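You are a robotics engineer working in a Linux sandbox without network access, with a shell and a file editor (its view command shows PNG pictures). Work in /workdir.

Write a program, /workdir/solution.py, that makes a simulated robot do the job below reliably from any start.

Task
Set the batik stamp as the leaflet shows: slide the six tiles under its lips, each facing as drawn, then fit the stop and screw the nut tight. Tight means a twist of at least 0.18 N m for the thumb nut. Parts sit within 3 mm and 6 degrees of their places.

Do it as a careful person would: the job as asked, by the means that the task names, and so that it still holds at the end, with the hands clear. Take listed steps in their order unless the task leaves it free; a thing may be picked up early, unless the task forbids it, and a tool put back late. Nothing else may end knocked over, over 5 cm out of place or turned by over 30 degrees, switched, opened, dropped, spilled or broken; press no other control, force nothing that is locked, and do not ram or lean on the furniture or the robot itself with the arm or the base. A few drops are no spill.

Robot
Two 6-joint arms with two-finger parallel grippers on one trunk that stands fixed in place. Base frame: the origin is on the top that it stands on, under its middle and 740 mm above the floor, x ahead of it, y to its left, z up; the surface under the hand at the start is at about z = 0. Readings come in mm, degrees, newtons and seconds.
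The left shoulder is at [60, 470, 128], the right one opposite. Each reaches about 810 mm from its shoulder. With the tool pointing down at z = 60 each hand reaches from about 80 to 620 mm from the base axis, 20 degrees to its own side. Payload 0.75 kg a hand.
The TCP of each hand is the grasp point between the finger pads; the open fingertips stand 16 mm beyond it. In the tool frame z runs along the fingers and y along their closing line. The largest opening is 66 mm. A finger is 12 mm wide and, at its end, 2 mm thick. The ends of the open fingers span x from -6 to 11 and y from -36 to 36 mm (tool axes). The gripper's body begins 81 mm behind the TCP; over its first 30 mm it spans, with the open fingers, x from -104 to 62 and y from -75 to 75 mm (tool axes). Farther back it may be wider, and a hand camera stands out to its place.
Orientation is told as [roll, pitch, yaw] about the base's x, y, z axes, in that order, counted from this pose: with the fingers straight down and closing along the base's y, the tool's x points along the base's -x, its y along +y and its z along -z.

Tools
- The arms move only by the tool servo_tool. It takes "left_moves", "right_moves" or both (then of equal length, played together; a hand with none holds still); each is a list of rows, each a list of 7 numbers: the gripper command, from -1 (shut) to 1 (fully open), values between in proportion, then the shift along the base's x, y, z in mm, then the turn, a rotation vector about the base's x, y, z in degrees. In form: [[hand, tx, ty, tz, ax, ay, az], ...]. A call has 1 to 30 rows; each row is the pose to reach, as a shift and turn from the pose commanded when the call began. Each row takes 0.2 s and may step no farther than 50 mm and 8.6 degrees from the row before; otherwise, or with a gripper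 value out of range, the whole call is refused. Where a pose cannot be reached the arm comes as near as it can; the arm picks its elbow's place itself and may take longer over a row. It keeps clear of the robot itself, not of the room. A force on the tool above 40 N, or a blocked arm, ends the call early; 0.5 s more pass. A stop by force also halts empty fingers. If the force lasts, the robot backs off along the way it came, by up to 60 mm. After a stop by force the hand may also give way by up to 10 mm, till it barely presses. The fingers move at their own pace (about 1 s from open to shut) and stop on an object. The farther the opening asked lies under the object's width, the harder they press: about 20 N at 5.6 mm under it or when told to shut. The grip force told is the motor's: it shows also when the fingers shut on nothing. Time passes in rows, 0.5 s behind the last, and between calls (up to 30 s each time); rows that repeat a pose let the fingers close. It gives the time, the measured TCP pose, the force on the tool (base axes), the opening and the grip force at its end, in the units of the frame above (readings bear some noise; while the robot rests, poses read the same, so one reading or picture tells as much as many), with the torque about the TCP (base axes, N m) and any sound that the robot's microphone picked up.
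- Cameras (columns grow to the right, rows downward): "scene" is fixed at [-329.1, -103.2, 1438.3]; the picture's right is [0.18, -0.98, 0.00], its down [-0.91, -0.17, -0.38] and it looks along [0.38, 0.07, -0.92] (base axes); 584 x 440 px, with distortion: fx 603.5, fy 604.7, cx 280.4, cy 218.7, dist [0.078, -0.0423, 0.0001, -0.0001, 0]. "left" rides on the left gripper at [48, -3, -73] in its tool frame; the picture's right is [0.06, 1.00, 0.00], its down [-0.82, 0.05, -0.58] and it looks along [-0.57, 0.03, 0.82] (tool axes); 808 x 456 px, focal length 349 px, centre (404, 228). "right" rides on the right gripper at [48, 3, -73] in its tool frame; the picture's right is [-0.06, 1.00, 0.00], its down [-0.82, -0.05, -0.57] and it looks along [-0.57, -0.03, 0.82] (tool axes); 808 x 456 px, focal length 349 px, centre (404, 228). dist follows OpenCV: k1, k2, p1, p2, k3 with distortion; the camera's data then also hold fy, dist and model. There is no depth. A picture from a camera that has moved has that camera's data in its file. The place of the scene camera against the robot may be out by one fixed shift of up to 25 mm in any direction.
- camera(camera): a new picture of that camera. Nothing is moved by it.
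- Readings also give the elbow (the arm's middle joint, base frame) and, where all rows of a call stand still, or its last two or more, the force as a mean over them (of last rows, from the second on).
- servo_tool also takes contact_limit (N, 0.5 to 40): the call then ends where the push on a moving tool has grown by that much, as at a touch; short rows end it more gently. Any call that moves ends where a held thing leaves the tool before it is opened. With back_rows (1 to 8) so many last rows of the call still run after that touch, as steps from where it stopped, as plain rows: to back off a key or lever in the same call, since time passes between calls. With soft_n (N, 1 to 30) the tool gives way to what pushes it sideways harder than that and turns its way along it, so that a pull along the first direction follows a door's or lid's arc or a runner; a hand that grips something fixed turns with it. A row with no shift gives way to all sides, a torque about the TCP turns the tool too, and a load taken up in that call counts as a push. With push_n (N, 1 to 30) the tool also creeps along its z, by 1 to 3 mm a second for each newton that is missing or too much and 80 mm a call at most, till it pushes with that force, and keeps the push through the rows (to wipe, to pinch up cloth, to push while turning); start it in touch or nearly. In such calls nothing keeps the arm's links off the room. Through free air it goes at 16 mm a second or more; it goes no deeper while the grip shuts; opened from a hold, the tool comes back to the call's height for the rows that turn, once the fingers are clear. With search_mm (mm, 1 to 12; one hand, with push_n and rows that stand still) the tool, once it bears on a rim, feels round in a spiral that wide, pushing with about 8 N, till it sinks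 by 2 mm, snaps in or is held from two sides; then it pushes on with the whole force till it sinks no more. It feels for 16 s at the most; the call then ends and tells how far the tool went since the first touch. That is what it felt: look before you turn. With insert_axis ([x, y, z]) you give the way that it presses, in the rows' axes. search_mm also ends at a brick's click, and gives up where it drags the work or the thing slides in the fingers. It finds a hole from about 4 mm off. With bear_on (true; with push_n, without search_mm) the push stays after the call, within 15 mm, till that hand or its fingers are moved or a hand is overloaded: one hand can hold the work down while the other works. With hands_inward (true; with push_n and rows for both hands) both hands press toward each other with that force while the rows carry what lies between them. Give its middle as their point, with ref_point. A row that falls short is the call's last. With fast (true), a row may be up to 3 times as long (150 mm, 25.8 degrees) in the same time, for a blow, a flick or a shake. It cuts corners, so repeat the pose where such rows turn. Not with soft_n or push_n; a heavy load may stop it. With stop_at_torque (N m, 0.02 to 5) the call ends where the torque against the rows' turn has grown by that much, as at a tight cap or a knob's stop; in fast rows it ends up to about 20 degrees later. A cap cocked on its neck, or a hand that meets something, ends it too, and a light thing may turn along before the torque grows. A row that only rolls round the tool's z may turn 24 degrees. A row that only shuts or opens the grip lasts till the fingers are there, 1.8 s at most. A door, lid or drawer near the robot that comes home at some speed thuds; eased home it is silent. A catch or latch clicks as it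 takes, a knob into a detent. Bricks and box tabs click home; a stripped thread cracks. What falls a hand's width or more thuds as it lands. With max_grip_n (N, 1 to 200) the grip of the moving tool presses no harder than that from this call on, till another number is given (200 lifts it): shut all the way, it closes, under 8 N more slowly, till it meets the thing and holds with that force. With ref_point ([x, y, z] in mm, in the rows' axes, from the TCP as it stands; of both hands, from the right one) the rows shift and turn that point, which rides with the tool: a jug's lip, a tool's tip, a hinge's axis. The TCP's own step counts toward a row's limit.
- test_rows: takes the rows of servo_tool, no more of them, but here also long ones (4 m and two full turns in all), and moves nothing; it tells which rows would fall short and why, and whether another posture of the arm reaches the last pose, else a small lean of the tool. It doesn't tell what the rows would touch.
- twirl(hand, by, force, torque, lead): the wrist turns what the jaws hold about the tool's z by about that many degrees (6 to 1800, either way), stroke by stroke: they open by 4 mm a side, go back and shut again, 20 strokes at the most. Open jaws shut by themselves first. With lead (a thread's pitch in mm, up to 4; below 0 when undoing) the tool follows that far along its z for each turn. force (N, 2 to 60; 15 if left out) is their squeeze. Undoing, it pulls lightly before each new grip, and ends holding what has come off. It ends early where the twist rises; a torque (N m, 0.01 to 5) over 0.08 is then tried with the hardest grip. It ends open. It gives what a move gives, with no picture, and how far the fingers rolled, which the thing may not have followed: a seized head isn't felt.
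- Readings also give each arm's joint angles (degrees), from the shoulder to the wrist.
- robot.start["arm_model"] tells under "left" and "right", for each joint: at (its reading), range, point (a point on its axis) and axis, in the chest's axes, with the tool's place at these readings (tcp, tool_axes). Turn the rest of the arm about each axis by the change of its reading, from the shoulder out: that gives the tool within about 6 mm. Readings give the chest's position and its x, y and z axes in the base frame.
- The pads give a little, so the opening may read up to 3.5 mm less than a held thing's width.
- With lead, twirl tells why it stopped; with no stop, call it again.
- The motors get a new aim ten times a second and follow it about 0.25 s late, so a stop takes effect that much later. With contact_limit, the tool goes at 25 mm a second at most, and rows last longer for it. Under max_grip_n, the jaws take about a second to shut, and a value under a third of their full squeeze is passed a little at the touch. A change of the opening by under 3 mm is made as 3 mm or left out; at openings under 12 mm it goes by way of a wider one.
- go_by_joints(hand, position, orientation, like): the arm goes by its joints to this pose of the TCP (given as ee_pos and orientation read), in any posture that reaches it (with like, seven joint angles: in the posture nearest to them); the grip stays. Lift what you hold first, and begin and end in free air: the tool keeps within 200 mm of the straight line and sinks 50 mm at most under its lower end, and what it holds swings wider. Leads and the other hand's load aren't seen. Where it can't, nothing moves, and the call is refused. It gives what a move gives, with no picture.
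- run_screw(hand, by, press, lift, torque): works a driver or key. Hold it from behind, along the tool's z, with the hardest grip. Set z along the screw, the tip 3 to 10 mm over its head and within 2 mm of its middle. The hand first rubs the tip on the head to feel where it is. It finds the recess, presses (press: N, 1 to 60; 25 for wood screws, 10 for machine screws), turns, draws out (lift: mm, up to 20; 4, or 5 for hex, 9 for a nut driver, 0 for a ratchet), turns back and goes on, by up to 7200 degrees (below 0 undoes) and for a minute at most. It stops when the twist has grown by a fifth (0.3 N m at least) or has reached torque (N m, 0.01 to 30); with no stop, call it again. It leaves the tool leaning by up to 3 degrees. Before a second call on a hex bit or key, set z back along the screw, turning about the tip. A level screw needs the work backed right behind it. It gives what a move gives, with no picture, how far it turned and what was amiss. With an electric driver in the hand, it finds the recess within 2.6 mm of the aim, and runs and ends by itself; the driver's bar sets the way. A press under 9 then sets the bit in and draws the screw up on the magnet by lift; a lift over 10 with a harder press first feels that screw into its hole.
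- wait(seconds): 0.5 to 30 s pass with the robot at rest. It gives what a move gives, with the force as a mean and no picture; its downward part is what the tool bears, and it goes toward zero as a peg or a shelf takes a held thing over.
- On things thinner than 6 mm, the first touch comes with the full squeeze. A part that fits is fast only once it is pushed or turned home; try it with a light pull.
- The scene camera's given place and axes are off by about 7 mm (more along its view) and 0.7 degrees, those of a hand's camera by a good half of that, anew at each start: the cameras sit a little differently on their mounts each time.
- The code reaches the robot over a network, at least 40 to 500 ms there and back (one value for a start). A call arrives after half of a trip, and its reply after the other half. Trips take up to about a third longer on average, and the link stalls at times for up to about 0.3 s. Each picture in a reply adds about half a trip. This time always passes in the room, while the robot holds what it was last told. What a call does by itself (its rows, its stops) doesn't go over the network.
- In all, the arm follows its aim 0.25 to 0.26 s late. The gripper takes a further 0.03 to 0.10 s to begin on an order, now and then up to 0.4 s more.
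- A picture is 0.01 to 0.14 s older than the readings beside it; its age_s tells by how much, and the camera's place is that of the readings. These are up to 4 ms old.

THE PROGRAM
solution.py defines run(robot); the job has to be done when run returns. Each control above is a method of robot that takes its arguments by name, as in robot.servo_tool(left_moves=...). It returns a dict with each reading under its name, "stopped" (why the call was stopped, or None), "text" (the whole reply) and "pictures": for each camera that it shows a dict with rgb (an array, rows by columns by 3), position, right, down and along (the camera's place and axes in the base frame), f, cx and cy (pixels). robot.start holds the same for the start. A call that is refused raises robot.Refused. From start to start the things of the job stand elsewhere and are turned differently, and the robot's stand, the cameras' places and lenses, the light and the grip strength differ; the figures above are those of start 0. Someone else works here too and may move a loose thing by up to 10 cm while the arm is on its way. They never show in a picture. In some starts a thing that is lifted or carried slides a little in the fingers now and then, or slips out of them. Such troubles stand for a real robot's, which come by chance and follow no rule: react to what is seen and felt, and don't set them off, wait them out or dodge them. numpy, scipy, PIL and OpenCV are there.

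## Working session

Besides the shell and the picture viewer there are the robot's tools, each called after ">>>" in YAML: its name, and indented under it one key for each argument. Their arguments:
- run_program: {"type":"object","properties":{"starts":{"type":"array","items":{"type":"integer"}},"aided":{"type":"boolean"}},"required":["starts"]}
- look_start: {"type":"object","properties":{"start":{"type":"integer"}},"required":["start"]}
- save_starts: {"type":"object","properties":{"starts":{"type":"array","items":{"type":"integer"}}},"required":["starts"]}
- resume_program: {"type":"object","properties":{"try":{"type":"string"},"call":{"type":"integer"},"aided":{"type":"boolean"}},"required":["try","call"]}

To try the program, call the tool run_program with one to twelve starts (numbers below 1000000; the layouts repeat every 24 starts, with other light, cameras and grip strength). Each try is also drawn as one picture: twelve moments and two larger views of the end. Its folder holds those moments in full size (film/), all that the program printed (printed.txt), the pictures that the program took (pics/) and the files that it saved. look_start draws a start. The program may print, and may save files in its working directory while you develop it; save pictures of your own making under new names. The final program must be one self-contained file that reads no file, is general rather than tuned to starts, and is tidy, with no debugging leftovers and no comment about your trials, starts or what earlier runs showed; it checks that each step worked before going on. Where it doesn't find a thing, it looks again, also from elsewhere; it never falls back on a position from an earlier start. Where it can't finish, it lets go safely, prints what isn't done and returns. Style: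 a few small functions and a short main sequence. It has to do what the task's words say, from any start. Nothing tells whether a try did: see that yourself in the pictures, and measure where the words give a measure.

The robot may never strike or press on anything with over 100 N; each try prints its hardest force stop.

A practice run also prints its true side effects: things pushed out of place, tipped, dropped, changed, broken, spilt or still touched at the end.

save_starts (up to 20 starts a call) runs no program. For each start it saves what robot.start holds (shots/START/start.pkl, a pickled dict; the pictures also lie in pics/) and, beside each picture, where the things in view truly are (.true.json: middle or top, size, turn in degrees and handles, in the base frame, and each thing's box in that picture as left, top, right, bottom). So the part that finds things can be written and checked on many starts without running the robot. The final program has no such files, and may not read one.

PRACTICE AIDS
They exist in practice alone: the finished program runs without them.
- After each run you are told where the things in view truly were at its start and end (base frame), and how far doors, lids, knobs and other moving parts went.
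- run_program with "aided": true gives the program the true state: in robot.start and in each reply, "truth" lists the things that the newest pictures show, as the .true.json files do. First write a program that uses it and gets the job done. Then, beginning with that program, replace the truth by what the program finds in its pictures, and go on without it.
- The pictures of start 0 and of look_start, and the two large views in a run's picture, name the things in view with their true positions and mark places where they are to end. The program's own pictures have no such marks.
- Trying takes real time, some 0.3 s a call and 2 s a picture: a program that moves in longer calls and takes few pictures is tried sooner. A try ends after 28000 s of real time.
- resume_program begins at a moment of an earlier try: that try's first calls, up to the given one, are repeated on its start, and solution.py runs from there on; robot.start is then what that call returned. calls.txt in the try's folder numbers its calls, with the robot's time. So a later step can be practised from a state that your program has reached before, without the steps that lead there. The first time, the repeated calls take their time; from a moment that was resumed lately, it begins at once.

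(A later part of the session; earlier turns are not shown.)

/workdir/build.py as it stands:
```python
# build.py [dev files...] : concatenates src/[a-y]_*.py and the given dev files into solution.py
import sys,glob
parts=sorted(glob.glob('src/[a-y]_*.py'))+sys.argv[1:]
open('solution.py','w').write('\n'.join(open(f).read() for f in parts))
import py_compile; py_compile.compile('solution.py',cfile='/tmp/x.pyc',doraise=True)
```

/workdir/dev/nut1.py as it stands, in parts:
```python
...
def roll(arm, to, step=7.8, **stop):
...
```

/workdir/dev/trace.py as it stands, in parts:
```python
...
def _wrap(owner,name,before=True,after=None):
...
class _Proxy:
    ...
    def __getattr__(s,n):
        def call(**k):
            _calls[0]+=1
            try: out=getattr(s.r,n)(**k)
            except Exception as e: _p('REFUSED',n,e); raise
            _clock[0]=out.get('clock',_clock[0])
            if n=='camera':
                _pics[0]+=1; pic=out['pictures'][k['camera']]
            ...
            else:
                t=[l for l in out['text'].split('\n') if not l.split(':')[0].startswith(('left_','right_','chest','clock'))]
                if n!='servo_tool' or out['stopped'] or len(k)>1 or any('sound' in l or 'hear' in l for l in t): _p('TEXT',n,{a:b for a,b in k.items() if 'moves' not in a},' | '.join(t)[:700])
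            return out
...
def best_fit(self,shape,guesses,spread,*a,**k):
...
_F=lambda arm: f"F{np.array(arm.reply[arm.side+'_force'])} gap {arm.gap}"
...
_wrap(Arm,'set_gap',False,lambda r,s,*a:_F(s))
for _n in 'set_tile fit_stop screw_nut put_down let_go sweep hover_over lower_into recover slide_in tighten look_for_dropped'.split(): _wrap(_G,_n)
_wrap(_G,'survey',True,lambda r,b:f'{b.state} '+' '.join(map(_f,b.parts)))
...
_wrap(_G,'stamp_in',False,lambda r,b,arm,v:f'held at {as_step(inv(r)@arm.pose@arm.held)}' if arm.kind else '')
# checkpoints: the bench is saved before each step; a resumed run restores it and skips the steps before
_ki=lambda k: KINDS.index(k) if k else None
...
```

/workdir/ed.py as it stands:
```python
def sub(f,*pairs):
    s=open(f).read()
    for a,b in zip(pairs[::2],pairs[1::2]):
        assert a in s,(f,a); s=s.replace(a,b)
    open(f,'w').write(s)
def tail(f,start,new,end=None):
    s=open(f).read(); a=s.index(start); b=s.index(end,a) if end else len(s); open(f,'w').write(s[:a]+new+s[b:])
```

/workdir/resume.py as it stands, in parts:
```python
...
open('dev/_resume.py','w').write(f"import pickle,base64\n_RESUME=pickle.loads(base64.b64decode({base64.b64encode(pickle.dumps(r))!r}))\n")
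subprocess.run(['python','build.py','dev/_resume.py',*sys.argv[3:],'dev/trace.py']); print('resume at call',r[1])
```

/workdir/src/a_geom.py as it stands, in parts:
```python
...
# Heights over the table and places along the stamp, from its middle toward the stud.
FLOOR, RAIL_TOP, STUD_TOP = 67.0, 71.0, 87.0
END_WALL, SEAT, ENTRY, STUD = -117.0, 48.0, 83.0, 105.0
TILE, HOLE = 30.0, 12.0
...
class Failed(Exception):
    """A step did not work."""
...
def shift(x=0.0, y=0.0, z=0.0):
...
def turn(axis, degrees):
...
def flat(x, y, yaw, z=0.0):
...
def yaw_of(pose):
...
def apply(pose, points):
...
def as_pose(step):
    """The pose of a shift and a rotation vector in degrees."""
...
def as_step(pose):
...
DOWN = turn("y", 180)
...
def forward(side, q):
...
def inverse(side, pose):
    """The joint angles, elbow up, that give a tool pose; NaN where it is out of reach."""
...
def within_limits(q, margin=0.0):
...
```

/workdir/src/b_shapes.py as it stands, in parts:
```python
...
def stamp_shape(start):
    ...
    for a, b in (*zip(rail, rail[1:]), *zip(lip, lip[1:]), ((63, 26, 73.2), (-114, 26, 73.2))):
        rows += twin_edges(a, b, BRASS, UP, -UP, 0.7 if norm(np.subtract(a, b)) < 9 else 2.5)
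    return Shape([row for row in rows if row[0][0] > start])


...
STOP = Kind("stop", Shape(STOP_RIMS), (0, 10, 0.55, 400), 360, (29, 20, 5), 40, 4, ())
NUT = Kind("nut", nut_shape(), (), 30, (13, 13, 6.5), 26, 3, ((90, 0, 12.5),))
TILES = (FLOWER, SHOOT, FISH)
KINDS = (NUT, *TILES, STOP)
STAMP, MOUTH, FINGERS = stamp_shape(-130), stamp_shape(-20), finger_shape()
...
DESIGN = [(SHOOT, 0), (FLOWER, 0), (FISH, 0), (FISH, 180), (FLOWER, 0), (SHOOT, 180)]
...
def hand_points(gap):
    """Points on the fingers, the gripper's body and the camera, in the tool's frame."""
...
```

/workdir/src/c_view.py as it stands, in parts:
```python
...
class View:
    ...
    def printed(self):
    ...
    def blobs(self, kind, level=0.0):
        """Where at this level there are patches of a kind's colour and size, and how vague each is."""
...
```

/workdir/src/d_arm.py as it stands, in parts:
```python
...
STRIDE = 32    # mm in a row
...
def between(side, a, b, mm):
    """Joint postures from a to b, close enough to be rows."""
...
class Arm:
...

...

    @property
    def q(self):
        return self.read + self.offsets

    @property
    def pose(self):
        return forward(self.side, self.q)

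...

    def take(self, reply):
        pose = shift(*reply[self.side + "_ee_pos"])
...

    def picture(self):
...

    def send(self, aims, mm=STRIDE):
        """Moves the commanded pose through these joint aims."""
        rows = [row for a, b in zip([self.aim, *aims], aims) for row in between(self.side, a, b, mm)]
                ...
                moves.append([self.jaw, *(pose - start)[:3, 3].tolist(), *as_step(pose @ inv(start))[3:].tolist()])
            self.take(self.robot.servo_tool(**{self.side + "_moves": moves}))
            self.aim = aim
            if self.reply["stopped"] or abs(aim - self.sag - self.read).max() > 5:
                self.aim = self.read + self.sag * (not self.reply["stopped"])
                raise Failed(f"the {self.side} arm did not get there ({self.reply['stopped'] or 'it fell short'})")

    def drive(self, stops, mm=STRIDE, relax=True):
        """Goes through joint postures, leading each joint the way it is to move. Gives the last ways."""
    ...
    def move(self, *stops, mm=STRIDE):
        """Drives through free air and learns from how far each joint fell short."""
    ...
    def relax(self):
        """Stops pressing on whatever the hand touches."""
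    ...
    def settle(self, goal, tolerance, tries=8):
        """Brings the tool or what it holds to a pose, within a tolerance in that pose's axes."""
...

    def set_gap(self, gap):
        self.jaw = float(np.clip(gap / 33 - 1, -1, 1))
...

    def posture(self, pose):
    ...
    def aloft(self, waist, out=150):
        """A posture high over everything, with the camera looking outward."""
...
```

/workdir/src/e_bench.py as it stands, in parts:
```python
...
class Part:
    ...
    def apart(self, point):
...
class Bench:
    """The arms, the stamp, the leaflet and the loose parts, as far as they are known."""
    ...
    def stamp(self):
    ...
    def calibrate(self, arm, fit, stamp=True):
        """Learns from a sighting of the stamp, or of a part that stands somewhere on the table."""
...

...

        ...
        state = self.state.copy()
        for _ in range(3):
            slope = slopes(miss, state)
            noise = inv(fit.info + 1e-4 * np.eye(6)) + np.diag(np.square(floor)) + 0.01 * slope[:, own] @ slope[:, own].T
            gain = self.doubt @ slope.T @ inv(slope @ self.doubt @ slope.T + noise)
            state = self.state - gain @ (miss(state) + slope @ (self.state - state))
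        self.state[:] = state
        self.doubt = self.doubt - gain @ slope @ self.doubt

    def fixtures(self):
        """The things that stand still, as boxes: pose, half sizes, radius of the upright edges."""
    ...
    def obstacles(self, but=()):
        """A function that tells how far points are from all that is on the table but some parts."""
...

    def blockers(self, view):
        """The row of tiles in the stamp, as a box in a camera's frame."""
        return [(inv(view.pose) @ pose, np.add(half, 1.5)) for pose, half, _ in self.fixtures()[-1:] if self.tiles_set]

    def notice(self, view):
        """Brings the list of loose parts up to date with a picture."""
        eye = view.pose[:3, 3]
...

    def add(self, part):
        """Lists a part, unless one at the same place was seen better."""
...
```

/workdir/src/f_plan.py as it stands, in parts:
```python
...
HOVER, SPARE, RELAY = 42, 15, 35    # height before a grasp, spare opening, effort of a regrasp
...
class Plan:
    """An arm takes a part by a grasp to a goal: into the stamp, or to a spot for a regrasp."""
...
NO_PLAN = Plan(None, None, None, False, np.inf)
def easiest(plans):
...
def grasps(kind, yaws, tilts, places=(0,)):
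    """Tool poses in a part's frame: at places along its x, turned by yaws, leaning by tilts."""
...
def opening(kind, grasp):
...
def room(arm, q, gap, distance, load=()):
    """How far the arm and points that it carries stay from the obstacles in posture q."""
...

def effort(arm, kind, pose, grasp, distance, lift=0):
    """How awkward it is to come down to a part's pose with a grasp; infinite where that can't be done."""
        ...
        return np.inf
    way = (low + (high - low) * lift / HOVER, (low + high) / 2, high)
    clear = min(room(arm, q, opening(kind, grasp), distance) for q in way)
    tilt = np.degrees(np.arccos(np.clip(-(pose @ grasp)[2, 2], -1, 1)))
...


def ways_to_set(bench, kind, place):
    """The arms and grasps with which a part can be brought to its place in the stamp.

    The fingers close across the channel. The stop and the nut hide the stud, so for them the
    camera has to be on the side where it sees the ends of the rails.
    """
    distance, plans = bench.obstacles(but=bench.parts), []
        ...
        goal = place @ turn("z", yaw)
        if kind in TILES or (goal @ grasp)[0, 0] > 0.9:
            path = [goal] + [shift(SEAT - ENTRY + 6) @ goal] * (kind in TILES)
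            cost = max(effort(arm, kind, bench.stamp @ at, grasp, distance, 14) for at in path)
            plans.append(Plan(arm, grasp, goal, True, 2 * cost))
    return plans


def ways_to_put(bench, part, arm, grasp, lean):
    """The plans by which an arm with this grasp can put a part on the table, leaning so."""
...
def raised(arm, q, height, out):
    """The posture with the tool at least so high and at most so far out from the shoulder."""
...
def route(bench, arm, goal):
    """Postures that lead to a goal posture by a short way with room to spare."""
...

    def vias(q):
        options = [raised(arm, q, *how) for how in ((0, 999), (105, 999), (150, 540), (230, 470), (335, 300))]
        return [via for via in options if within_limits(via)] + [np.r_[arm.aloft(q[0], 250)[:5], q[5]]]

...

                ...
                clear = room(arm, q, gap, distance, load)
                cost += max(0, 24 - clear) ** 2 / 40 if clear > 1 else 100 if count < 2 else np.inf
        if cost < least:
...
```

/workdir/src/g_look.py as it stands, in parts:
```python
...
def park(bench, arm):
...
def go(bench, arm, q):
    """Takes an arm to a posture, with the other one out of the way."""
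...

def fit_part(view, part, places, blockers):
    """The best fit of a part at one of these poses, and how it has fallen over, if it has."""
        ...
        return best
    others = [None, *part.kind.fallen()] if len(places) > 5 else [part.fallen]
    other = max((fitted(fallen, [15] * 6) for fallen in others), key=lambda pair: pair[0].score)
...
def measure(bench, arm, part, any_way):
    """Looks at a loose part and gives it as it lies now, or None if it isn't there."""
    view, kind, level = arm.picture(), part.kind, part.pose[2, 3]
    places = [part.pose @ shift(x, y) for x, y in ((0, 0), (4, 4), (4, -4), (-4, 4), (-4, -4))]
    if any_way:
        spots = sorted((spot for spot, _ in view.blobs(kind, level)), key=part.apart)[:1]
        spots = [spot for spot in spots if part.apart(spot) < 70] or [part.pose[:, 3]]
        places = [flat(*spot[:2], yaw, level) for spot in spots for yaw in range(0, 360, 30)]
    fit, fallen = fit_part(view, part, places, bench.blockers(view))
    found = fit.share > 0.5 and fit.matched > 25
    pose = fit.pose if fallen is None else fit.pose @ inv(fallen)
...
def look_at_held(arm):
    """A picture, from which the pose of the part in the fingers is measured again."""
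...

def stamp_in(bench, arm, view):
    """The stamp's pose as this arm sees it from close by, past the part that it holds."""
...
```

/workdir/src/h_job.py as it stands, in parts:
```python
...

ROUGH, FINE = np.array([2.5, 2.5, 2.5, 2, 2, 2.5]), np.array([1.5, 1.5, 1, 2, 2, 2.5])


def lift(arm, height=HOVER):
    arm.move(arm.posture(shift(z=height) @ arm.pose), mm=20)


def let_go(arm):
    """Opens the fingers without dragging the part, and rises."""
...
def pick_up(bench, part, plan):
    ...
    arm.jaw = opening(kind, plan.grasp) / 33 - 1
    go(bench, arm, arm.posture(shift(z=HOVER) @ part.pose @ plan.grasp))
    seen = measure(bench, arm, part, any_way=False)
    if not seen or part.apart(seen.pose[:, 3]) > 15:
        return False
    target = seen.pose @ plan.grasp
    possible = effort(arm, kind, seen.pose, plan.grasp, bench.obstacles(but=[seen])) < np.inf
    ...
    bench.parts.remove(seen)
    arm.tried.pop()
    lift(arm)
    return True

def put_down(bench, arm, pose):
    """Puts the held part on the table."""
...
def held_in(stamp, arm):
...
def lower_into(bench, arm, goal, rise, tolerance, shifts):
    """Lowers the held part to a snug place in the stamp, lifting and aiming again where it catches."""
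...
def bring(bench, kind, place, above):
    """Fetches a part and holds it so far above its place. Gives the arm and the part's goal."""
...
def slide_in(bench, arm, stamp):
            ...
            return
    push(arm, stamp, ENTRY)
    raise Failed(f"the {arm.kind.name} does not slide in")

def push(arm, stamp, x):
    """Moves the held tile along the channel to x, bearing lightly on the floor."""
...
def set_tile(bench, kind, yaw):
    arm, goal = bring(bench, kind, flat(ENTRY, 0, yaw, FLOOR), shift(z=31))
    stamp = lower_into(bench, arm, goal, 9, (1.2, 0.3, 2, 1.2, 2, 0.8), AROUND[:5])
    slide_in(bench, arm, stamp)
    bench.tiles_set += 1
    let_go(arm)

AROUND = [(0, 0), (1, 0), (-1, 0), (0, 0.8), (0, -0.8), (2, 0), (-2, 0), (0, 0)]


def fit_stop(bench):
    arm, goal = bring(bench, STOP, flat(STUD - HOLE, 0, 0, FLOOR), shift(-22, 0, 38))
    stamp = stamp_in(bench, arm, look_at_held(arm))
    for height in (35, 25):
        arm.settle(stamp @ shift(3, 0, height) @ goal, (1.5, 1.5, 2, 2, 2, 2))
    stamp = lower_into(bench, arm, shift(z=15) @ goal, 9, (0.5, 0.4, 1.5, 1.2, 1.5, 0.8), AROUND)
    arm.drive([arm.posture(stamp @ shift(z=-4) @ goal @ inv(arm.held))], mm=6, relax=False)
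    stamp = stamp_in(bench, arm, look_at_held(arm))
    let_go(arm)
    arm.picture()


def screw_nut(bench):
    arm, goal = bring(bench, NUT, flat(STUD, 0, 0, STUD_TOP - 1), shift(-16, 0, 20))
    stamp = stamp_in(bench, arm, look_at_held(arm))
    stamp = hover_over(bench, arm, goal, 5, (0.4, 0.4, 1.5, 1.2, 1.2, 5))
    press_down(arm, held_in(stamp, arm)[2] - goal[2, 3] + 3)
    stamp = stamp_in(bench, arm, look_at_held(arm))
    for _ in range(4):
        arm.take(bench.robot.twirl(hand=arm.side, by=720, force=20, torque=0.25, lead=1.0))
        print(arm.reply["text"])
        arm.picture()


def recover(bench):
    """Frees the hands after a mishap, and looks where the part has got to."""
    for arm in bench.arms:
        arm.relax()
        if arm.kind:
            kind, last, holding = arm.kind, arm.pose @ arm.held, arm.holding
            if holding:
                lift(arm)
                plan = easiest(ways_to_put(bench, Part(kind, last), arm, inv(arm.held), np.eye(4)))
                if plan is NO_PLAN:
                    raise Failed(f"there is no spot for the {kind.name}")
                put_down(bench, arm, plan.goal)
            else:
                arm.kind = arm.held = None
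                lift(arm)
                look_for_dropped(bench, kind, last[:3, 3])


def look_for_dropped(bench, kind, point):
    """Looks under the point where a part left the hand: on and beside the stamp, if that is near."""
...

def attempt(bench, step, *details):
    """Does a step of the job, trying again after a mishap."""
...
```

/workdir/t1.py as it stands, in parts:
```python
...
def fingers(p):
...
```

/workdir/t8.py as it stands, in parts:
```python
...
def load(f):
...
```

View /workdir/v/a.png

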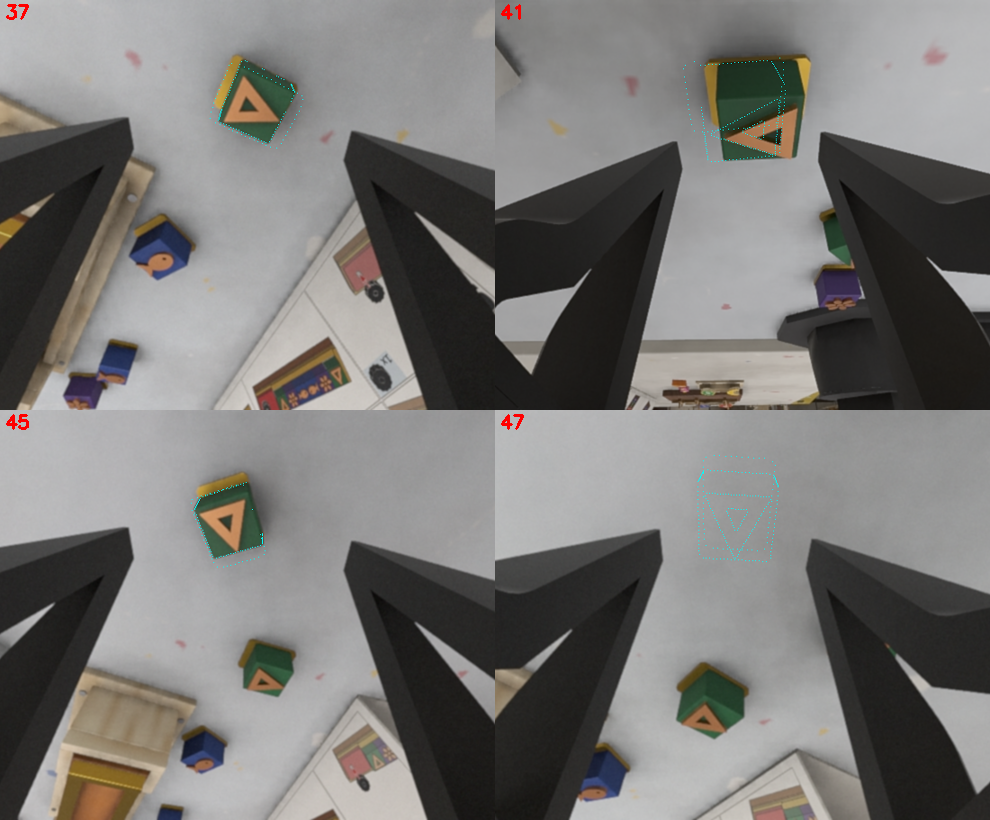

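```bash
cd /workdir && cat >> lib.py <<'E'
class _R:
    def __init__(s): s.start=pickle.load(open('/workdir/shots/0/start.pkl','rb'))
def bench_at(run,k):
    f=f'/workdir/runs/{run}/ckpt{k}.pkl'
    index,calls,d,arms=pickle.load(open(f,'rb')); b=Bench(_R())
    b.state[:]=d.pop('state'); b.parts=[Part(KINDS[p[0]],*p[1:]) for p in d.pop('parts')]; vars(b).update(d)
    for a,s in zip(b.arms,arms): vars(a).update(s); a.kind=None if a.kind is None else KINDS[a.kind]
    return b
E
cat > t14.py <<'E'
from lib import *
b=bench_at('015_start49',7); arm=b.arms[1]; b.parts=[p for p in b.parts if p.kind is not STOP]
grasp=as_pose(np.array([9,0,20,-180,0,0.])); part=flat(357.2,-405.2,-134,-1.8)
arm.read=arm.posture(shift(z=42)@part@grasp)-arm.offsets; arm.kind=STOP; arm.held=inv(grasp); arm.gap=39; arm.jaw=-1
goal=arm.posture(b.stamp@shift(-22,0,45)@flat(93,0,0,67)@grasp)
print(arm.q,goal,b.state[12:],as_step(b.leaflet))
d=b.obstacles()
for r in np.linspace(0,1,12):
    q=arm.q+(goal-arm.q)*r; print(q,[round(room(arm,raised(arm,q,h,o),39,d),1) if within_limits(raised(arm,q,h,o)) else None for h,o in ((0, 999), (105, 999), (150, 540), (230, 470), (335, 300))], room(arm,np.r_[arm.aloft(q[0],250)[:5],q[5]],39,d), room(arm,np.r_[arm.aloft(q[0],150)[:5],q[5]],39,d))
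try: print(route(b,arm,goal))
except Failed as e: print(e)
E
OMP_NUM_THREADS=1 python t14.py
```

```text
[ 11.34  -2.00 126.50  -0.00  55.50 -34.66] [ 73.60  -7.78 117.57  -0.00  70.21 -16.18] [ 145.29 -101.13  269.79] [ 401.86 -100.02    0.00   -0.00   -0.00  -92.00]
[ 11.34  -2.00 126.50  -0.00  55.50 -34.66] [np.float64(4.3), np.float64(2.1), np.float64(4.7), np.float64(52.7), np.float64(124.1)] 159.78366243727035 152.18519726225426
[ 17.00  -2.53 125.69  -0.00  56.84 -32.98] [np.float64(0.0), np.float64(0.0), np.float64(0.0), np.float64(52.2), np.float64(108.0)] 146.75509648406938 152.27347565396116
[ 22.66  -3.05 124.87  -0.00  58.18 -31.30] [np.float64(0.0), np.float64(0.0), np.float64(0.0), np.float64(53.1), np.float64(96.0)] 138.85950483089832 152.36656374860982
[ 28.32  -3.58 124.06  -0.00  59.51 -29.62] [np.float64(0.0), np.float64(0.0), np.float64(12.8), np.float64(50.8), np.float64(95.6)] 137.25079274644852 152.4644876369182
[ 33.98  -4.10 123.25  -0.00  60.85 -27.94] [np.float64(0.0), np.float64(0.0), np.float64(19.0), np.float64(54.0), np.float64(106.5)] 142.74350034184914 152.56726865710232
[ 39.64  -4.63 122.44  -0.00  62.19 -26.26] [np.float64(8.2), np.float64(14.2), np.float64(35.0), np.float64(66.7), np.float64(121.8)] 154.50680233640622 152.67492284401453
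[ 45.30  -5.15 121.63  -0.00  63.53 -24.58] [np.float64(29.6), np.float64(32.6), np.float64(53.3), np.float64(83.8), np.float64(139.4)] 170.04825665340337 152.78746040483577
[ 50.96  -5.68 120.82  -0.00  64.86 -22.90] [np.float64(48.9), np.float64(48.9), np.float64(74.0), np.float64(104.5), np.float64(159.7)] 187.34702339159696 152.90488522460632
[ 56.62  -6.21 120.01  -0.00  66.20 -21.22] [np.float64(35.5), np.float64(35.5), np.float64(67.2), np.float64(128.3), np.float64(182.3)] 200.6792626547354 153.02719440450394
[ 62.28  -6.73 119.19  -0.00  67.54 -19.54] [np.float64(29.0), np.float64(29.0), np.float64(54.3), np.float64(124.2), np.float64(206.8)] 201.03575747641077 153.15437783539542
[ 67.94  -7.26 118.38  -0.00  68.87 -17.86] [np.float64(23.4), np.float64(23.4), np.float64(44.4), np.float64(120.2), np.float64(205.1)] 201.40184274809602 153.2864178088004
[ 73.60  -7.78 117.57  -0.00  70.21 -16.18] [np.float64(25.4), np.float64(25.4), np.float64(41.1), np.float64(119.0), np.float64(180.4)] 188.94165902045017 153.42328866702218
no free way for the right arm
```

```bash
cd /workdir && python - <<'E'
from ed import *
sub('src/a_geom.py',"FLOOR, RAIL_TOP, STUD_TOP = 67.0, 71.0, 87.0","FLOOR, RAIL_TOP, STOP_TOP, THREAD_TOP, STUD_TOP = 67.0, 71.0, 76.5, 82.0, 87.0")
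sub('src/d_arm.py',
'''    def send(self, aims, mm=STRIDE):
        """Moves the commanded pose through these joint aims."""''',
'''    def send(self, aims, mm=STRIDE, **watch):
        """Moves the commanded pose through these joint aims. Tells whether a watched torque stopped it."""''',
'''moves}))
            self.aim = aim
            if self.reply["stopped"] or abs(aim - self.sag - self.read).max() > 5:
                self.aim = self.read + self.sag * (not self.reply["stopped"])
                raise Failed(f"the {self.side} arm did not get there ({self.reply['stopped'] or 'it fell short'})")
''','''moves}, **watch))
            self.aim, stopped = aim, self.reply["stopped"]
            if stopped or (abs(aim - self.sag - self.read) > (5, 5, 5, 5, 5, 9)).any():
                self.aim = self.read + self.sag * (not stopped)
                if watch and "torque" in str(stopped):
                    return True
                raise Failed(f"the {self.side} arm did not get there ({stopped or 'it fell short'})")
        return False
''',
'''    def set_gap(self, gap):''','''    def roll(self, angle, **watch):
        """Turns the last joint alone to an angle."""
        return self.send([np.r_[self.aim[:5], angle - self.offsets[5]]] * 3, **watch)

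    def set_gap(self, gap):''',
'''    def take(self, reply):''','''    @property
    def twist(self):
        """The torque with which the hand turns about its z."""
        return -self.pose[:3, 2] @ self.reply[self.side + "_moment"]

    def take(self, reply):''')
tail('src/e_bench.py','    def blockers(self, view):','''    def blockers(self, view):
        """Where the row of tiles in the stamp may be, as a box in a camera's frame."""
        half = (SEAT + TILE / 2 - END_WALL) / 2
        return [(inv(view.pose) @ self.stamp @ shift(END_WALL + half, 0, 82), (half + 1, 16, 15))] * (self.tiles_set > 0)

''','    def notice(')
sub('src/b_shapes.py',"0.7 if norm(np.subtract(a, b)) < 9 else 2.5)","0.7 if norm(np.subtract(a, b)) < 9 else 2)")
sub('src/f_plan.py',
"def effort(arm, kind, pose, grasp, distance, lift=0):","def effort(arm, kind, pose, grasp, distance):",
"    way = (low + (high - low) * lift / HOVER, (low + high) / 2, high)\n",
"    in_stamp = abs(pose[2, 3] - FLOOR) < 12    # there the fingers come close to the rails by design\n    way = (low + (high - low) * in_stamp / 3, (low + high) / 2, high)\n",
'''    The fingers close across the channel. The stop and the nut hide the stud, so for them the
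    camera has to be on the side where it sees the ends of the rails.
''','''    The fingers close across the channel. The camera sees most from the side of the stud, and
    from the last tile on it has to be there.
''',
'''        if kind in TILES or (goal @ grasp)[0, 0] > 0.9:
''','''        poor_view = (goal @ grasp)[0, 0] < 0.9
        if not poor_view or bench.tiles_set < len(DESIGN) - 1:
''',
"grasp, distance, 14) for at in path)\n            plans.append(Plan(arm, grasp, goal, True, 2 * cost))",
"grasp, distance) for at in path)\n            plans.append(Plan(arm, grasp, goal, True, 2 * cost + 15 * poor_view))",
'''        return [via for via in options if within_limits(via)] + ''',
'''        if room(arm, q, gap, distance, load) < 15:
            options += [inverse(arm.side, turn("z", yaw) @ shift(40, 0, 20) @ turn("z", -yaw) @ forward(arm.side, q))
                        for yaw in range(0, 360, 60)]
        return [via for via in options if within_limits(via)] + ''')
sub('src/g_look.py',
'''    places = [part.pose @ shift(x, y) for x, y in ((0, 0), (4, 4), (4, -4), (-4, 4), (-4, -4))]
    if any_way:
        spots = sorted((spot for spot, _ in view.blobs(kind, level)), key=part.apart)[:1]
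        spots = [spot for spot in spots if part.apart(spot) < 70] or [part.pose[:, 3]]
        places = [flat(*spot[:2], yaw, level) for spot in spots for yaw in range(0, 360, 30)]
    fit, fallen = fit_part(view, part, places, bench.blockers(view))
''','''    spot = min((spot for spot, _ in view.blobs(kind, level) if part.apart(spot) < (70 if any_way else 30)),
               key=part.apart, default=part.pose[:, 3])
    if any_way:
        places = [flat(*spot[:2], yaw, level) for yaw in np.arange(12) * min(kind.alike, 360) / 12]
    else:
        offsets = [(0, 0), (4, 4), (4, -4), (-4, 4), (-4, -4), spot[:2] - part.pose[:2, 3]]
        places = [shift(x, y) @ part.pose for x, y in offsets]
    fit, fallen = fit_part(view, part, places, any_way, bench.blockers(view))
''',
"np.arange(12) * min(kind.alike, 360) / 12","range(0, 360, 30 if kind is not NUT else 40)",
"def fit_part(view, part, places, blockers):","def fit_part(view, part, places, any_way, blockers):",
"if len(places) > 5 else","if any_way else")
tail('src/g_look.py','def stamp_in(','''def faces_right(arm):
    """Whether the held tile's design looks more as it should than turned round."""
    view = arm.picture()
    right, wrong = (view.best_fit(arm.kind.shape, [inv(arm.mount) @ arm.held @ turn("z", yaw)], [2] * 6) for yaw in (0, 180))
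    return arm.kind.alike == 180 or right.score > wrong.score


def stamp_in(bench, arm, view):
    """The stamp's pose as this arm sees it from close by, past the part that it may hold."""
    blockers = bench.blockers(view)
    if arm.kind:
        x, y, z = arm.kind.half
        blockers += [(inv(arm.mount) @ arm.held @ shift(z=half[2]), np.add(half, 1))
                     for half in ((x, arm.kind.width / 2, z), (x, y, 1.5))]
    guesses = [inv(view.pose) @ bench.stamp @ shift(x, y) for x in (0, 6, -6) for y in (0, 5, -5)]
    fit = view.best_fit(MOUTH, guesses, (4, 4, 2, 0.4, 0.4, 1), blockers=blockers, anchored=True)
    if fit.share < 0.5 or fit.score < 14:
        raise Failed("the stamp was not seen from close by")
    bench.calibrate(arm, fit)
    view.pose = arm.pose @ arm.mount
    return view.pose @ fit.pose


def on_stud(view, kind, place):
    """The pose of the stop or the nut, if a picture shows it squarely at this place or lower."""
    guesses = [inv(view.pose) @ place @ flat(0, 0, yaw, z) for z in (0, -5) for yaw in (0, 15)]
    fit = view.best_fit(kind.shape, guesses, (3, 3, 5, 2, 2, 20), anchored=True)
    off = as_step(inv(place) @ view.pose @ fit.pose)
    square = norm(off[3:5]) < 5 and (kind is NUT or abs(off[5]) < 4)
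    return view.pose @ fit.pose if fit.share > 0.5 and square and norm(off[:2]) < 3.5 and off[2] < 2.3 else None


def look_at_stud(bench, kind, place):
    """Looks with the arm that sets the stop or the nut. Gives the arm, and the part's pose if it is on the stud."""
    plan = easiest(ways_to_set(bench, kind, place))
    if plan is NO_PLAN:
        raise Failed("no arm reaches the stud")
    arm = plan.arm
    arm.jaw = opening(kind, plan.grasp) / 33 - 1
    go(bench, arm, arm.posture(bench.stamp @ shift(z=HOVER - 10) @ plan.goal @ plan.grasp))
    view = arm.picture()
    return arm, on_stud(view, kind, stamp_in(bench, arm, view) @ place)
''')
sub('src/h_job.py',
'''    go(bench, arm, arm.posture(shift(z=HOVER) @ part.pose @ plan.grasp))
    seen = measure(bench, arm, part, any_way=False)
    if not seen or part.apart(seen.pose[:, 3]) > 15:
        return False
    target''','''    for _ in range(3):
        go(bench, arm, arm.posture(shift(z=HOVER) @ part.pose @ plan.grasp))
        seen = measure(bench, arm, part, any_way=False)
        if not seen:
            return False
        if part.apart(seen.pose[:, 3]) < 8:
            break
        part = seen
    target''',
"    arm.tried.pop()\n    lift(arm)\n","    arm.tried.pop()\n    lift_part(bench, arm)\n",
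'''def let_go(arm):''','''def lift_part(bench, arm):
    """Lifts the held part. A tile that is under the lips is drawn out first."""
    for extra in (0, 3, 6, 10):
        x, y, z = held_in(bench.stamp, arm)[:3]
        if arm.kind not in TILES or x > ENTRY - 2 or abs(y) > 5 or abs(z - FLOOR) > 2.5:
            return lift(arm)
        push(arm, bench.stamp, ENTRY + extra)
    raise Failed(f"the {arm.kind.name} is stuck under the lips")


def let_go(arm):''',
"    push(arm, stamp, ENTRY)\n    raise Failed(f\"the {arm.kind.name} does not slide in\")","    raise Failed(f\"the {arm.kind.name} does not slide in\")",
"shift(z=31))\n    stamp = lower_into","shift(z=31))\n    if not faces_right(arm):\n        raise Failed(f\"the {kind.name} faces the wrong way\")\n    stamp = lower_into")
tail('src/h_job.py','def fit_stop(bench):','''def fit_stop(bench):
    place = flat(STUD - HOLE, 0, 0, FLOOR)
    if look_at_stud(bench, STOP, place)[1] is not None:
        return
    arm, goal = bring(bench, STOP, place, shift(-22, 0, 38))
    stamp = stamp_in(bench, arm, look_at_held(arm))
    for height in (35, 25):
        arm.settle(stamp @ shift(3, 0, height) @ goal, (1.5, 1.5, 2, 2, 2, 2))
    stamp = lower_into(bench, arm, shift(z=15) @ goal, 9, (0.5, 0.4, 1.5, 1.2, 1.5, 0.8), AROUND)
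    arm.drive([arm.posture(stamp @ shift(z=-4) @ goal @ inv(arm.held))], mm=6, relax=False)
    let_go(arm)
    if look_at_stud(bench, STOP, place)[1] is None:
        bench.add(Part(STOP, bench.stamp @ place))
        raise Failed("the stop does not sit between the rails")


def free_roll(bench, arm, way):
    """How far the last joint can turn one way before the hand comes near something."""
    distance, q = bench.obstacles(), arm.posture(shift(z=20) @ arm.pose)
    angle = arm.q[5]
    while abs(angle + 5 * way) < 163 and room(arm, np.r_[q[:5], angle + 5 * way], NUT_GAP, distance) > 15:
        angle += 5 * way
    return angle


def stroke(bench, arm):
    """Turns the gripped nut as far as the hand can and opens the fingers. Tells whether the nut is tight."""
    last, tight = free_roll(bench, arm, 1), False
    if arm.roll(max(last - 20, arm.q[5]), stop_at_torque=0.12):
        for angle in np.arange(arm.q[5] + 3, min(last, arm.q[5] + 45), 2.5):
            arm.roll(angle)
            tight = arm.twist > TIGHT
            if tight:
                break
    arm.relax()
    arm.set_gap(NUT_GAP)
    return tight


def regrip(bench, arm, place):
    """Turns the open hand back, looks where the nut is now and grips it there."""
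    arm.roll(free_roll(bench, arm, -1))
    nut = on_stud(arm.picture(), NUT, bench.stamp @ place)
    if nut is None:
        raise Failed("the nut is not on the stud")
    arm.settle(round_nut(arm, nut), (1.2, 1.2, 1.2, 2, 2, 30))
    arm.set_gap(0)


def round_nut(arm, nut):
    """The tool's pose for turning the nut, at the hand's present yaw."""
    return flat(*nut[:2, 3], yaw_of(arm.pose @ DOWN), nut[2, 3] + 1) @ grasps(NUT, (0,), (0,))[0]


def screw_nut(bench):
    place = flat(STUD, 0, 0, THREAD_TOP)
    arm, nut = look_at_stud(bench, NUT, place)
    if nut is None:
        arm, goal = bring(bench, NUT, place, shift(-16, 0, 24))
        lower_into(bench, arm, shift(z=1) @ goal, 9, (0.5, 0.4, 1.5, 1.2, 1.5, 5), AROUND)
        arm.kind = arm.held = None
        stroke(bench, arm)
    else:
        arm.move(arm.posture(round_nut(arm, nut)), mm=12)
    for _ in range(40):
        regrip(bench, arm, place)
        if stroke(bench, arm):
            lift(arm)
            if look_at_stud(bench, NUT, flat(STUD, 0, 0, STOP_TOP))[1] is None:
                raise Failed("the nut is tight, but not down on the stop")
            return
    raise Failed("the nut does not get tight")


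def recover(bench):
    """Frees the hands after a mishap, and looks where the part has got to."""
    for arm in bench.arms:
        arm.relax()
        kind = arm.kind
        last = arm.pose @ arm.held if kind else None
        if arm.holding and (kind in TILES or not FLOOR - 3 < last[2, 3] < STUD_TOP - 2):
            lift_part(bench, arm)
            plan = easiest(ways_to_put(bench, Part(kind, last), arm, inv(arm.held), np.eye(4)))
            if plan is NO_PLAN:
                raise Failed(f"there is no spot for the {kind.name}")
            put_down(bench, arm, plan.goal)
        else:
            arm.kind = arm.held = None
            if arm.pose[2, 3] < 125:
                arm.set_gap(arm.gap + 12)
                lift(arm)
            if kind:
                look_for_dropped(bench, kind, last[:3, 3])


''','def look_for_dropped')
tail('src/h_job.py','def attempt(','''def withdraw(bench):
    for arm in bench.arms:
        park(bench, arm)


def attempt(bench, step, *details):
    """Does a step of the job, trying again after a mishap. Tells whether it worked."""
    for count in range(8):
        try:
            if count:
                recover(bench)
            step(bench, *details)
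            return True
        except (Failed, bench.robot.Refused) as why:
            print(f"Trouble in {step.__name__}: {why}")
    return False


def run(robot):
    bench = Bench(robot)
    steps = [("finding the things", survey),
             *((f"tile {n} ({kind.name})", set_tile, kind, yaw) for n, (kind, yaw) in enumerate(DESIGN, 1)),
             ("the stop", fit_stop), ("the nut", screw_nut)]
    while steps and attempt(bench, *steps[0][1:]):
        del steps[0]
    if steps:
        attempt(bench, recover)
        print("Not done:", ", ".join(step[0] for step in steps))
    attempt(bench, withdraw)
''')
sub('src/h_job.py',"AROUND = [(0, 0), (1, 0), (-1, 0), (0, 0.8), (0, -0.8), (2, 0), (-2, 0), (0, 0)]\n\n\n","",
"np.array([1.5, 1.5, 1, 2, 2, 2.5])\n","np.array([1.5, 1.5, 1, 2, 2, 2.5])\nAROUND = [(0, 0), (1, 0), (-1, 0), (0, 0.8), (0, -0.8), (2, 0), (-2, 0), (0, 0)]\nNUT_GAP = 38\nTIGHT = 0.32    # N m as read: the 0.18 asked for, the joint's friction and a margin\n")
sub('dev/trace.py',"'set_tile fit_stop screw_nut put_down","'set_tile fit_stop screw_nut regrip put_down",
"# checkpoints","""_wrap(_G,'stroke',False,lambda r,b,arm:f'{r} q5 {arm.q[5]:.0f}')
_wrap(Arm,'roll',False,lambda r,arm,a:f'{r} to {a:.0f} at {arm.q[5]:.1f} twist {arm.twist:.2f} {_F(arm)} grip {arm.reply[arm.side+"_finger_force"]}')
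_wrap(_G,'on_stud',False,lambda r,v,k,p:'None' if r is None else str(as_step(inv(p)@r)))
# checkpoints""",
"if n!='servo_tool' or out['stopped'] or len(k)>1 or","if n!='servo_tool' or out['stopped'] or")
E
OMP_NUM_THREADS=1 python t14.py | tail -3; cat sim.py
```

```text
[ 67.94  -7.26 118.38  -0.00  68.87 -17.86] [np.float64(23.4), np.float64(23.4), np.float64(44.4), np.float64(120.2), np.float64(205.1)] 201.40184274809602 153.2864178088004
[ 73.60  -7.78 117.57  -0.00  70.21 -16.18] [np.float64(25.4), np.float64(25.4), np.float64(41.1), np.float64(119.0), np.float64(180.4)] 188.94165902045017 153.42328866702218
no free way for the right arm
# offline planner test on the true layouts
from lib import *
import time,sys
L=pickle.load(open('layouts.pkl','rb')); K={k.name.split()[0]:k for k in KINDS}
def mk(n):
    class R: start=pickle.load(open(f'shots/{n}/start.pkl','rb'))
    b=Bench(R); b.state[12:]=[x for x in L[n] if x[0]=='stamp'][0][1:]; b.leaflet=flat(*[x for x in L[n] if x[0]=='leaflet'][0][1:])
    for k,*p in L[n]:
        if k in K: b.add(Part(K[k],flat(*p)))
    for a in b.arms: a.read=a.aloft(0)
    return b
def desc(p):
    g=p.grasp; return f"{p.arm.side[0]}{'' if p.final else '>(%d,%d)'%tuple(p.goal[:2,3])}"+(f't{np.degrees(np.arccos(-g[2,2])):.0f}' if g[2,2]>-.999 else '')+f':{p.effort:.0f}'
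def test(n,rng=None,routes=False):
    b=mk(n); o=[]; t0=time.time()
    if rng is not None:
        for p in b.parts: p.pose=p.pose@turn('z',rng.uniform(0,360))
    for kind,place in [(k,flat(ENTRY,0,y,FLOOR)) for k,y in DESIGN]+[(STOP,shift(STUD-HOLE,0,FLOOR)),(NUT,shift(STUD,0,FLOOR+10))]:
        st=ways_to_set(b,kind,place); s=kind.name[:2]+' '
        if easiest(st) is NO_PLAN: o.append(s+'NOSET'); continue
        part=min([p for p in b.parts if p.kind is kind],key=lambda p:p.apart(SHOULDER[easiest(st).arm.side]))
        for _ in range(4):
            p=plan_for(b,part,st)
            if p.effort==np.inf: s+='FAIL'; break
            s+=desc(p)+' '
            if routes:
                a=p.arm; a.jaw=opening(kind,p.grasp)/33-1; a.gap=kind.width
                for tgt,hold in((shift(z=HOVER)@part.pose@p.grasp,0),(shift(z=HOVER if not p.final else 33)@(b.stamp if p.final else np.eye(4))@p.goal@p.grasp,1)):
                    if hold: b.parts.remove(part); a.kind,a.held,a.jaw=kind,inv(p.grasp),-1
                    r=route(b,a,a.posture(tgt)); d=b.obstacles()
                    c=min(room(a,q,a.gap,d) for u,w in zip([a.q,*r],r) for q in between(a.side,u,w,20)); z=max(forward(a.side,q)[2,3] for q in r)
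                    s+=f'[{c:.0f},z{z:.0f}]'; a.read=r[-1]
                b.parts.append(part); a.kind=a.held=None
            if p.final: break
            part.pose=p.goal
        b.parts.remove(part); b.tiles_set+=kind not in(STOP,NUT); o.append(s)
    print(n,f'{time.time()-t0:.0f}s','| '.join(o),flush=True)
if __name__=='__main__':
    for n in (map(int,sys.argv[2:]) if sys.argv[2:] else range(24)): test(n,routes=sys.argv[1]=='r')
```

```bash
cd /workdir && cat >> t14.py <<'E'
load = [apply(arm.held @ shift(z=arm.kind.half[2]), np.multiply(corner, arm.kind.half)) for corner in itertools.product((-1, 1), repeat=3) if arm.kind]
print(room(arm,arm.q,39,d,load))
pts=apply(arm.pose,hand_points(39)); i=d(pts).argmin(); print(hand_points(39)[i],pts[i])
for yaw in range(0,360,60):
    q=inverse('right',turn("z", yaw) @ shift(40, 0, 20) @ turn("z", -yaw) @ arm.pose)
    print(yaw,[round(float(room(arm,x,39,d,load)),1) for x in between('right',arm.q,q,22)], [round(float(room(arm,x,39,d,load)),1) for x in between('right',q,raised(arm,goal,230,470),22)][:8])
print([round(float(room(arm,x,39,d,load)),1) for x in between('right',arm.q,raised(arm,arm.q,230,470),22)])
E
OMP_NUM_THREADS=1 python t14.py | tail -9
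```

```text
4.313620396769863
[-115.00   25.00 -135.00] [ 412.85 -311.58  195.20]
0 [7.0, 0.0, 0.0] [0.0, 0.0, 0.0, 0.0, 0.0, 0.0, 0.0, 0.0]
60 [0.0, 0.0, 0.0] [0.0, 0.0, 0.0, 0.0, 0.0, 0.0, 12.3, 29.8]
120 [0.0, 0.0, 0.0] [0.0, 0.0, 0.0, 0.0, 11.7, 27.4, 44.3, 62.5]
180 [0.0, 0.0, 7.9] [0.0, 0.0, 0.0, 5.2, 7.0, 18.3, 30.8, 44.6]
240 [3.3, 15.1, 26.4] [5.4, 0.0, 0.0, 0.0, 0.0, 0.0, 6.6, 20.0]
300 [8.3, 15.5, 25.0] [5.3, 0.0, 0.0, 0.0, 0.0, 0.0, 0.0, 0.0]
[0.4, 0.0, 0.0, 0.0, 0.0, 0.0, 14.3, 33.4, 52.7]
```

```bash
cd /workdir && python - <<'E'
from ed import *
tail('src/f_plan.py','    def vias(q):','''    def clearance(q):
        return room(arm, q, gap, distance, load)

    def upward(q):
        vias = [raised(arm, q, *how) for how in ((0, 999), (105, 999), (150, 540), (230, 470), (335, 300))]
        return [via for via in vias if within_limits(via)] + [np.r_[arm.aloft(q[0], 250)[:5], q[5]]]

    def ways_out(q):
        """Ways up from a posture; from a tight spot also such that begin with a step aside."""
        steps = [flat(0, 0, yaw) @ flat(45, 0, -yaw, 20) for yaw in range(0, 360, 45) if clearance(q) < 15]
        asides = filter(within_limits, (inverse(arm.side, step @ forward(arm.side, q)) for step in steps))
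        asides = sorted(asides, key=lambda aside: -clearance(aside) - 2 * clearance((aside + q) / 2))[:1]
        return [[via] for via in upward(q)] + [[aside, via] for aside in asides for via in upward(aside)]

    def legs(stops):
        return [q for a, b in zip([arm.q, *stops], stops) for q in between(arm.side, a, b, 22)]

    best, least = None, np.inf
    options = [[*up, *down[::-1], goal] for up, down in itertools.product(ways_out(arm.q), ways_out(goal))]
    for stops, path in sorted(((stops, legs(stops)) for stops in options), key=lambda pair: len(pair[1])):
        cost = len(path)
        for count, q in enumerate(path):
            if cost < least:
                clear = clearance(q)
''','                cost += max(0, 24 - clear)')
sub('sim.py',"(NUT,shift(STUD,0,FLOOR+10))","(NUT,shift(STUD,0,THREAD_TOP))",
"            if p.final: break\n","            if p.final and kind is NUT:\n                a=p.arm; a.read=a.posture(b.stamp@shift(z=-5)@p.goal@p.grasp); s+=f' roll {a.q[5]:.0f} in {free_roll(b,a,-1):.0f}..{free_roll(b,a,1):.0f}'\n            if p.final: break\n")
E
OMP_NUM_THREADS=1 python t14.py | sed -n 14p | cut -c1-400; (OMP_NUM_THREADS=1 python sim.py r 0 1 2 3 4 5 6 7 8 9 10 11 > v/s1.txt 2>&1 & OMP_NUM_THREADS=1 python sim.py r 12 13 14 15 16 17 18 19 20 21 22 23 > v/s2.txt 2>&1; wait); cat v/s1.txt v/s2.txt | sed 's/\[[0-9]*,z[0-9]*\]//g'
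```

```text
[array([  2.62,  -5.17, 125.65,  -0.00,  59.52, -43.38]), array([  2.62, -12.94, 103.71,  -0.00,  89.23, -43.38]), array([ 73.60,  -8.86, 115.09,  -0.00,  73.77, -16.18]), array([ 73.60,  -7.78, 117.57,  -0.00,  70.21, -16.18])]
0 6s sh l:18 | fl l:38 | fi r:26 | fi lt20:57 | fl l:38 | sh l>(260,-30)t10:86 r:22 | st r:2 | nu r:5  roll -10 in -160..160
1 5s sh r:4 | fl r:26 | fi r:23 | fi rt10:40 | fl l>(80,120):71 rt10:34 | sh l>(80,120)t20:87 rt10:35 | st rt20:25 | nu r:3  roll -17 in -162..158
2 17s sh l>(-40,120)t32:79 l:7 | fl l:26 | fi l:27 | fi r>(500,0)t20:122 lt20:59 | fl r>(500,0)t32:116 lt20:57 | sh r>(500,0)t32:116 lt20:57 | st l:8 | nu l:3  roll 49 in -161..159
3 4s sh l:19 | fl r:23 | fi r:25 | fi lt10:49 | fl l>(80,-120)t10:67 r:24 | sh lt20:50 | st r:3 | nu r:2  roll -10 in -160..160
4 5s sh r:18 | fl l:22 | fi l:22 | fi r>(290,0):60 l:22 | fl rt10:47 | sh r>(260,0):57 l:22 | st l:9 | nu l:2  roll 7 in -158..42
5 5s sh l>(260,0):39 r:1 | fl r:24 | fi rt10:34 | fi r:25 | fl rt10:33 | sh rt20:52 | st r>(-10,-270)t10:48 r:4 | nu r:4  roll -17 in -162..158
6 6s sh rt20:40 | fl rt20:42 | fi rt10:55 | fi l>(260,30)t20:75 r:22 | fl lt20:58 | sh l>(260,0):59 r:23 | st rt20:35 | nu r:2  roll -14 in -159..161
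7 5s sh lt10:28 | fl r:22 | fi r:22 | fi rt10:40 | fl l:45 | sh l>(260,0):59 r:22 | st r>(200,-330)t20:52 r:2 | nu r:2  roll -12 in -162..163
8 6s sh l:16 | fl r>(20,-270):61 r:23 | fi r:22 | fi l:40 | fl l:37 | sh l>(260,30)t10:69 r:25 | st r:2 | nu r:2  roll -10 in -160..160
9 7s sh l>(50,90)t10:69 rt10:22 | fl rt20:65 | fi r:25 | fi l>(80,120):72 rt10:34 | fl r:25 | sh l>(260,30):59 r:23 | st rt10:23 | nu r:2  roll -17 in -162..158
10 6s sh rt20:22 | fl r:24 | fi r:26 | fi r>(260,-30)t10:69 r:24 | fl l>(260,0):59 r:23 | sh l>(260,0):61 r:24 | st rt10:13 | nu r:18  roll -17 in -162..158
11 6s sh r>(80,-240):39 r:2 | fl r:23 | fi r:25 | fi lt20:60 | fl lt20:71 | sh l>(260,0):61 r:22 | st rt10:15 | nu r:3  roll -12 in -162..163
12 7s sh l>(230,30):40 r:1 | fl r>(110,-300):63 r:23 | fi r:22 | fi l:47 | fl l:44 | sh l>(230,30)t20:78 r:24 | st r:2 | nu r:2  roll -12 in -162..163
13 6s sh r:4 | fl rt20:42 | fi r:24 | fi l>(230,30):62 r:23 | fl r:29 | sh l>(110,120)t20:90 rt10:37 | st r:6 | nu r:4  roll -17 in -162..158
14 8s sh l>(230,30)t10:55 r:1 | fl r:22 | fi rt10:33 | fi l:46 | fl l>(260,0)t10:65 r:23 | sh l>(260,0):58 r:22 | st r>(80,-240):41 r:2 | nu r:14  roll -12 in -162..163
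15 6s sh r:5 | fl rt10:33 | fi rt10:55 | fi l>(260,-30):60 r:22 | fl l>(260,-30)t20:76 r:24 | sh l>(260,-30):58 r:22 | st r:2 | nu r:2  roll -12 in -162..163
16 5s sh r:12 | fl rt10:34 | fi r:31 | fi l>(260,0):60 r:23 | fl l>(260,0):59 r:23 | sh rt20:43 | st r:3 | nu r:3  roll -17 in -162..158
17 7s sh l>(230,-30)t10:45 r:2 | fl rt10:41 | fi r:25 | fi l>(260,0)t10:67 r:22 | fl l:45 | sh l>(260,30):61 r:22 | st r:5 | nu r:2  roll -12 in -162..163
18 5s sh l:19 | fl r>(260,-90):59 r:23 | fi r:22 | fi lt10:47 | fl r:23 | sh l>(260,0)t10:67 r:22 | st r:5 | nu r:2  roll -10 in -160..160
19 5s sh rt10:11 | fl rt20:45 | fi rt10:40 | fi l:44 | fl l:44 | sh l>(260,0):60 r:22 | st rt10:15 | nu r:2  roll -12 in -162..163
20 6s sh l>(260,30):39 r:1 | fl r:22 | fi r:23 | fi l>(260,0):63 r:22 | fl l:46 | sh l>(260,0)t20:73 r:22 | st r:2 | nu r:2  roll -12 in -162..163
21 7s sh l:46 | fl rt10:35 | fi rt10:32 | fi l:44 | fl l>(260,60)t10:73 r:31 | sh l>(260,60):67 r:31 | st r:3 | nu r:3  roll -12 in -162..163
22 5s sh r:2 | fl r:23 | fi r:24 | fi l:46 | fl l:44 | sh l>(230,30):61 r:23 | st r>(200,-240)t20:66 r:4 | nu r:2  roll -12 in -162..163
23 5s sh rt10:29 | fl r:24 | fi rt10:35 | fi l>(80,120):71 rt10:36 | fl rt10:35 | sh rt10:41 | st r>(-10,-270)t10:49 r:4 | nu r:2  roll -17 in -162..158
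```

```bash
cd /workdir && python build.py dev/trace.py && cat > summ.py <<'E'
# summ.py RUNPREFIX: troubles and key numbers per start
import sys,glob,re
for d in sorted(glob.glob(f'/workdir/runs/{sys.argv[1]}_*'),key=lambda d:int(d.split('start')[1])):
    L=open(d+'/trace.txt').read().split('\n'); L=[l for l in L if l]
    ck=[l.split()[-1] for l in L if 'CKPT' in l]
    tw=[l for l in L if '= roll' in l]; tw=[float(re.search(r'twist (\S+)',l)[1]) for l in tw]
    n=lambda s: sum(s in l for l in L)
    print(d.split('/')[-1],'layout',int(d.split('start')[1])%24,'t',L[-1].split()[1],'ck',ck[-1],'picks',n('pick_up True'),'/',n('pick_up False'),'presses',n('= press_down'),'strokes',n('= stroke'),'twist',max(tw,default=0),'|',open(d+'/printed.txt').read().count('Not done') and 'NOT DONE' or 'ok')
    step=''
    for l in L:
        if 'CKPT' in l: step=l.split()[-1]
        if 'RAISED' in l or 'REFUSED' in l: print('    ',step,re.sub(r'\s+',' ',l.replace('RAISED Failed','').replace('; the commanded pose is now the measured one',''))[:150])
E
```

```text
(no output)
```

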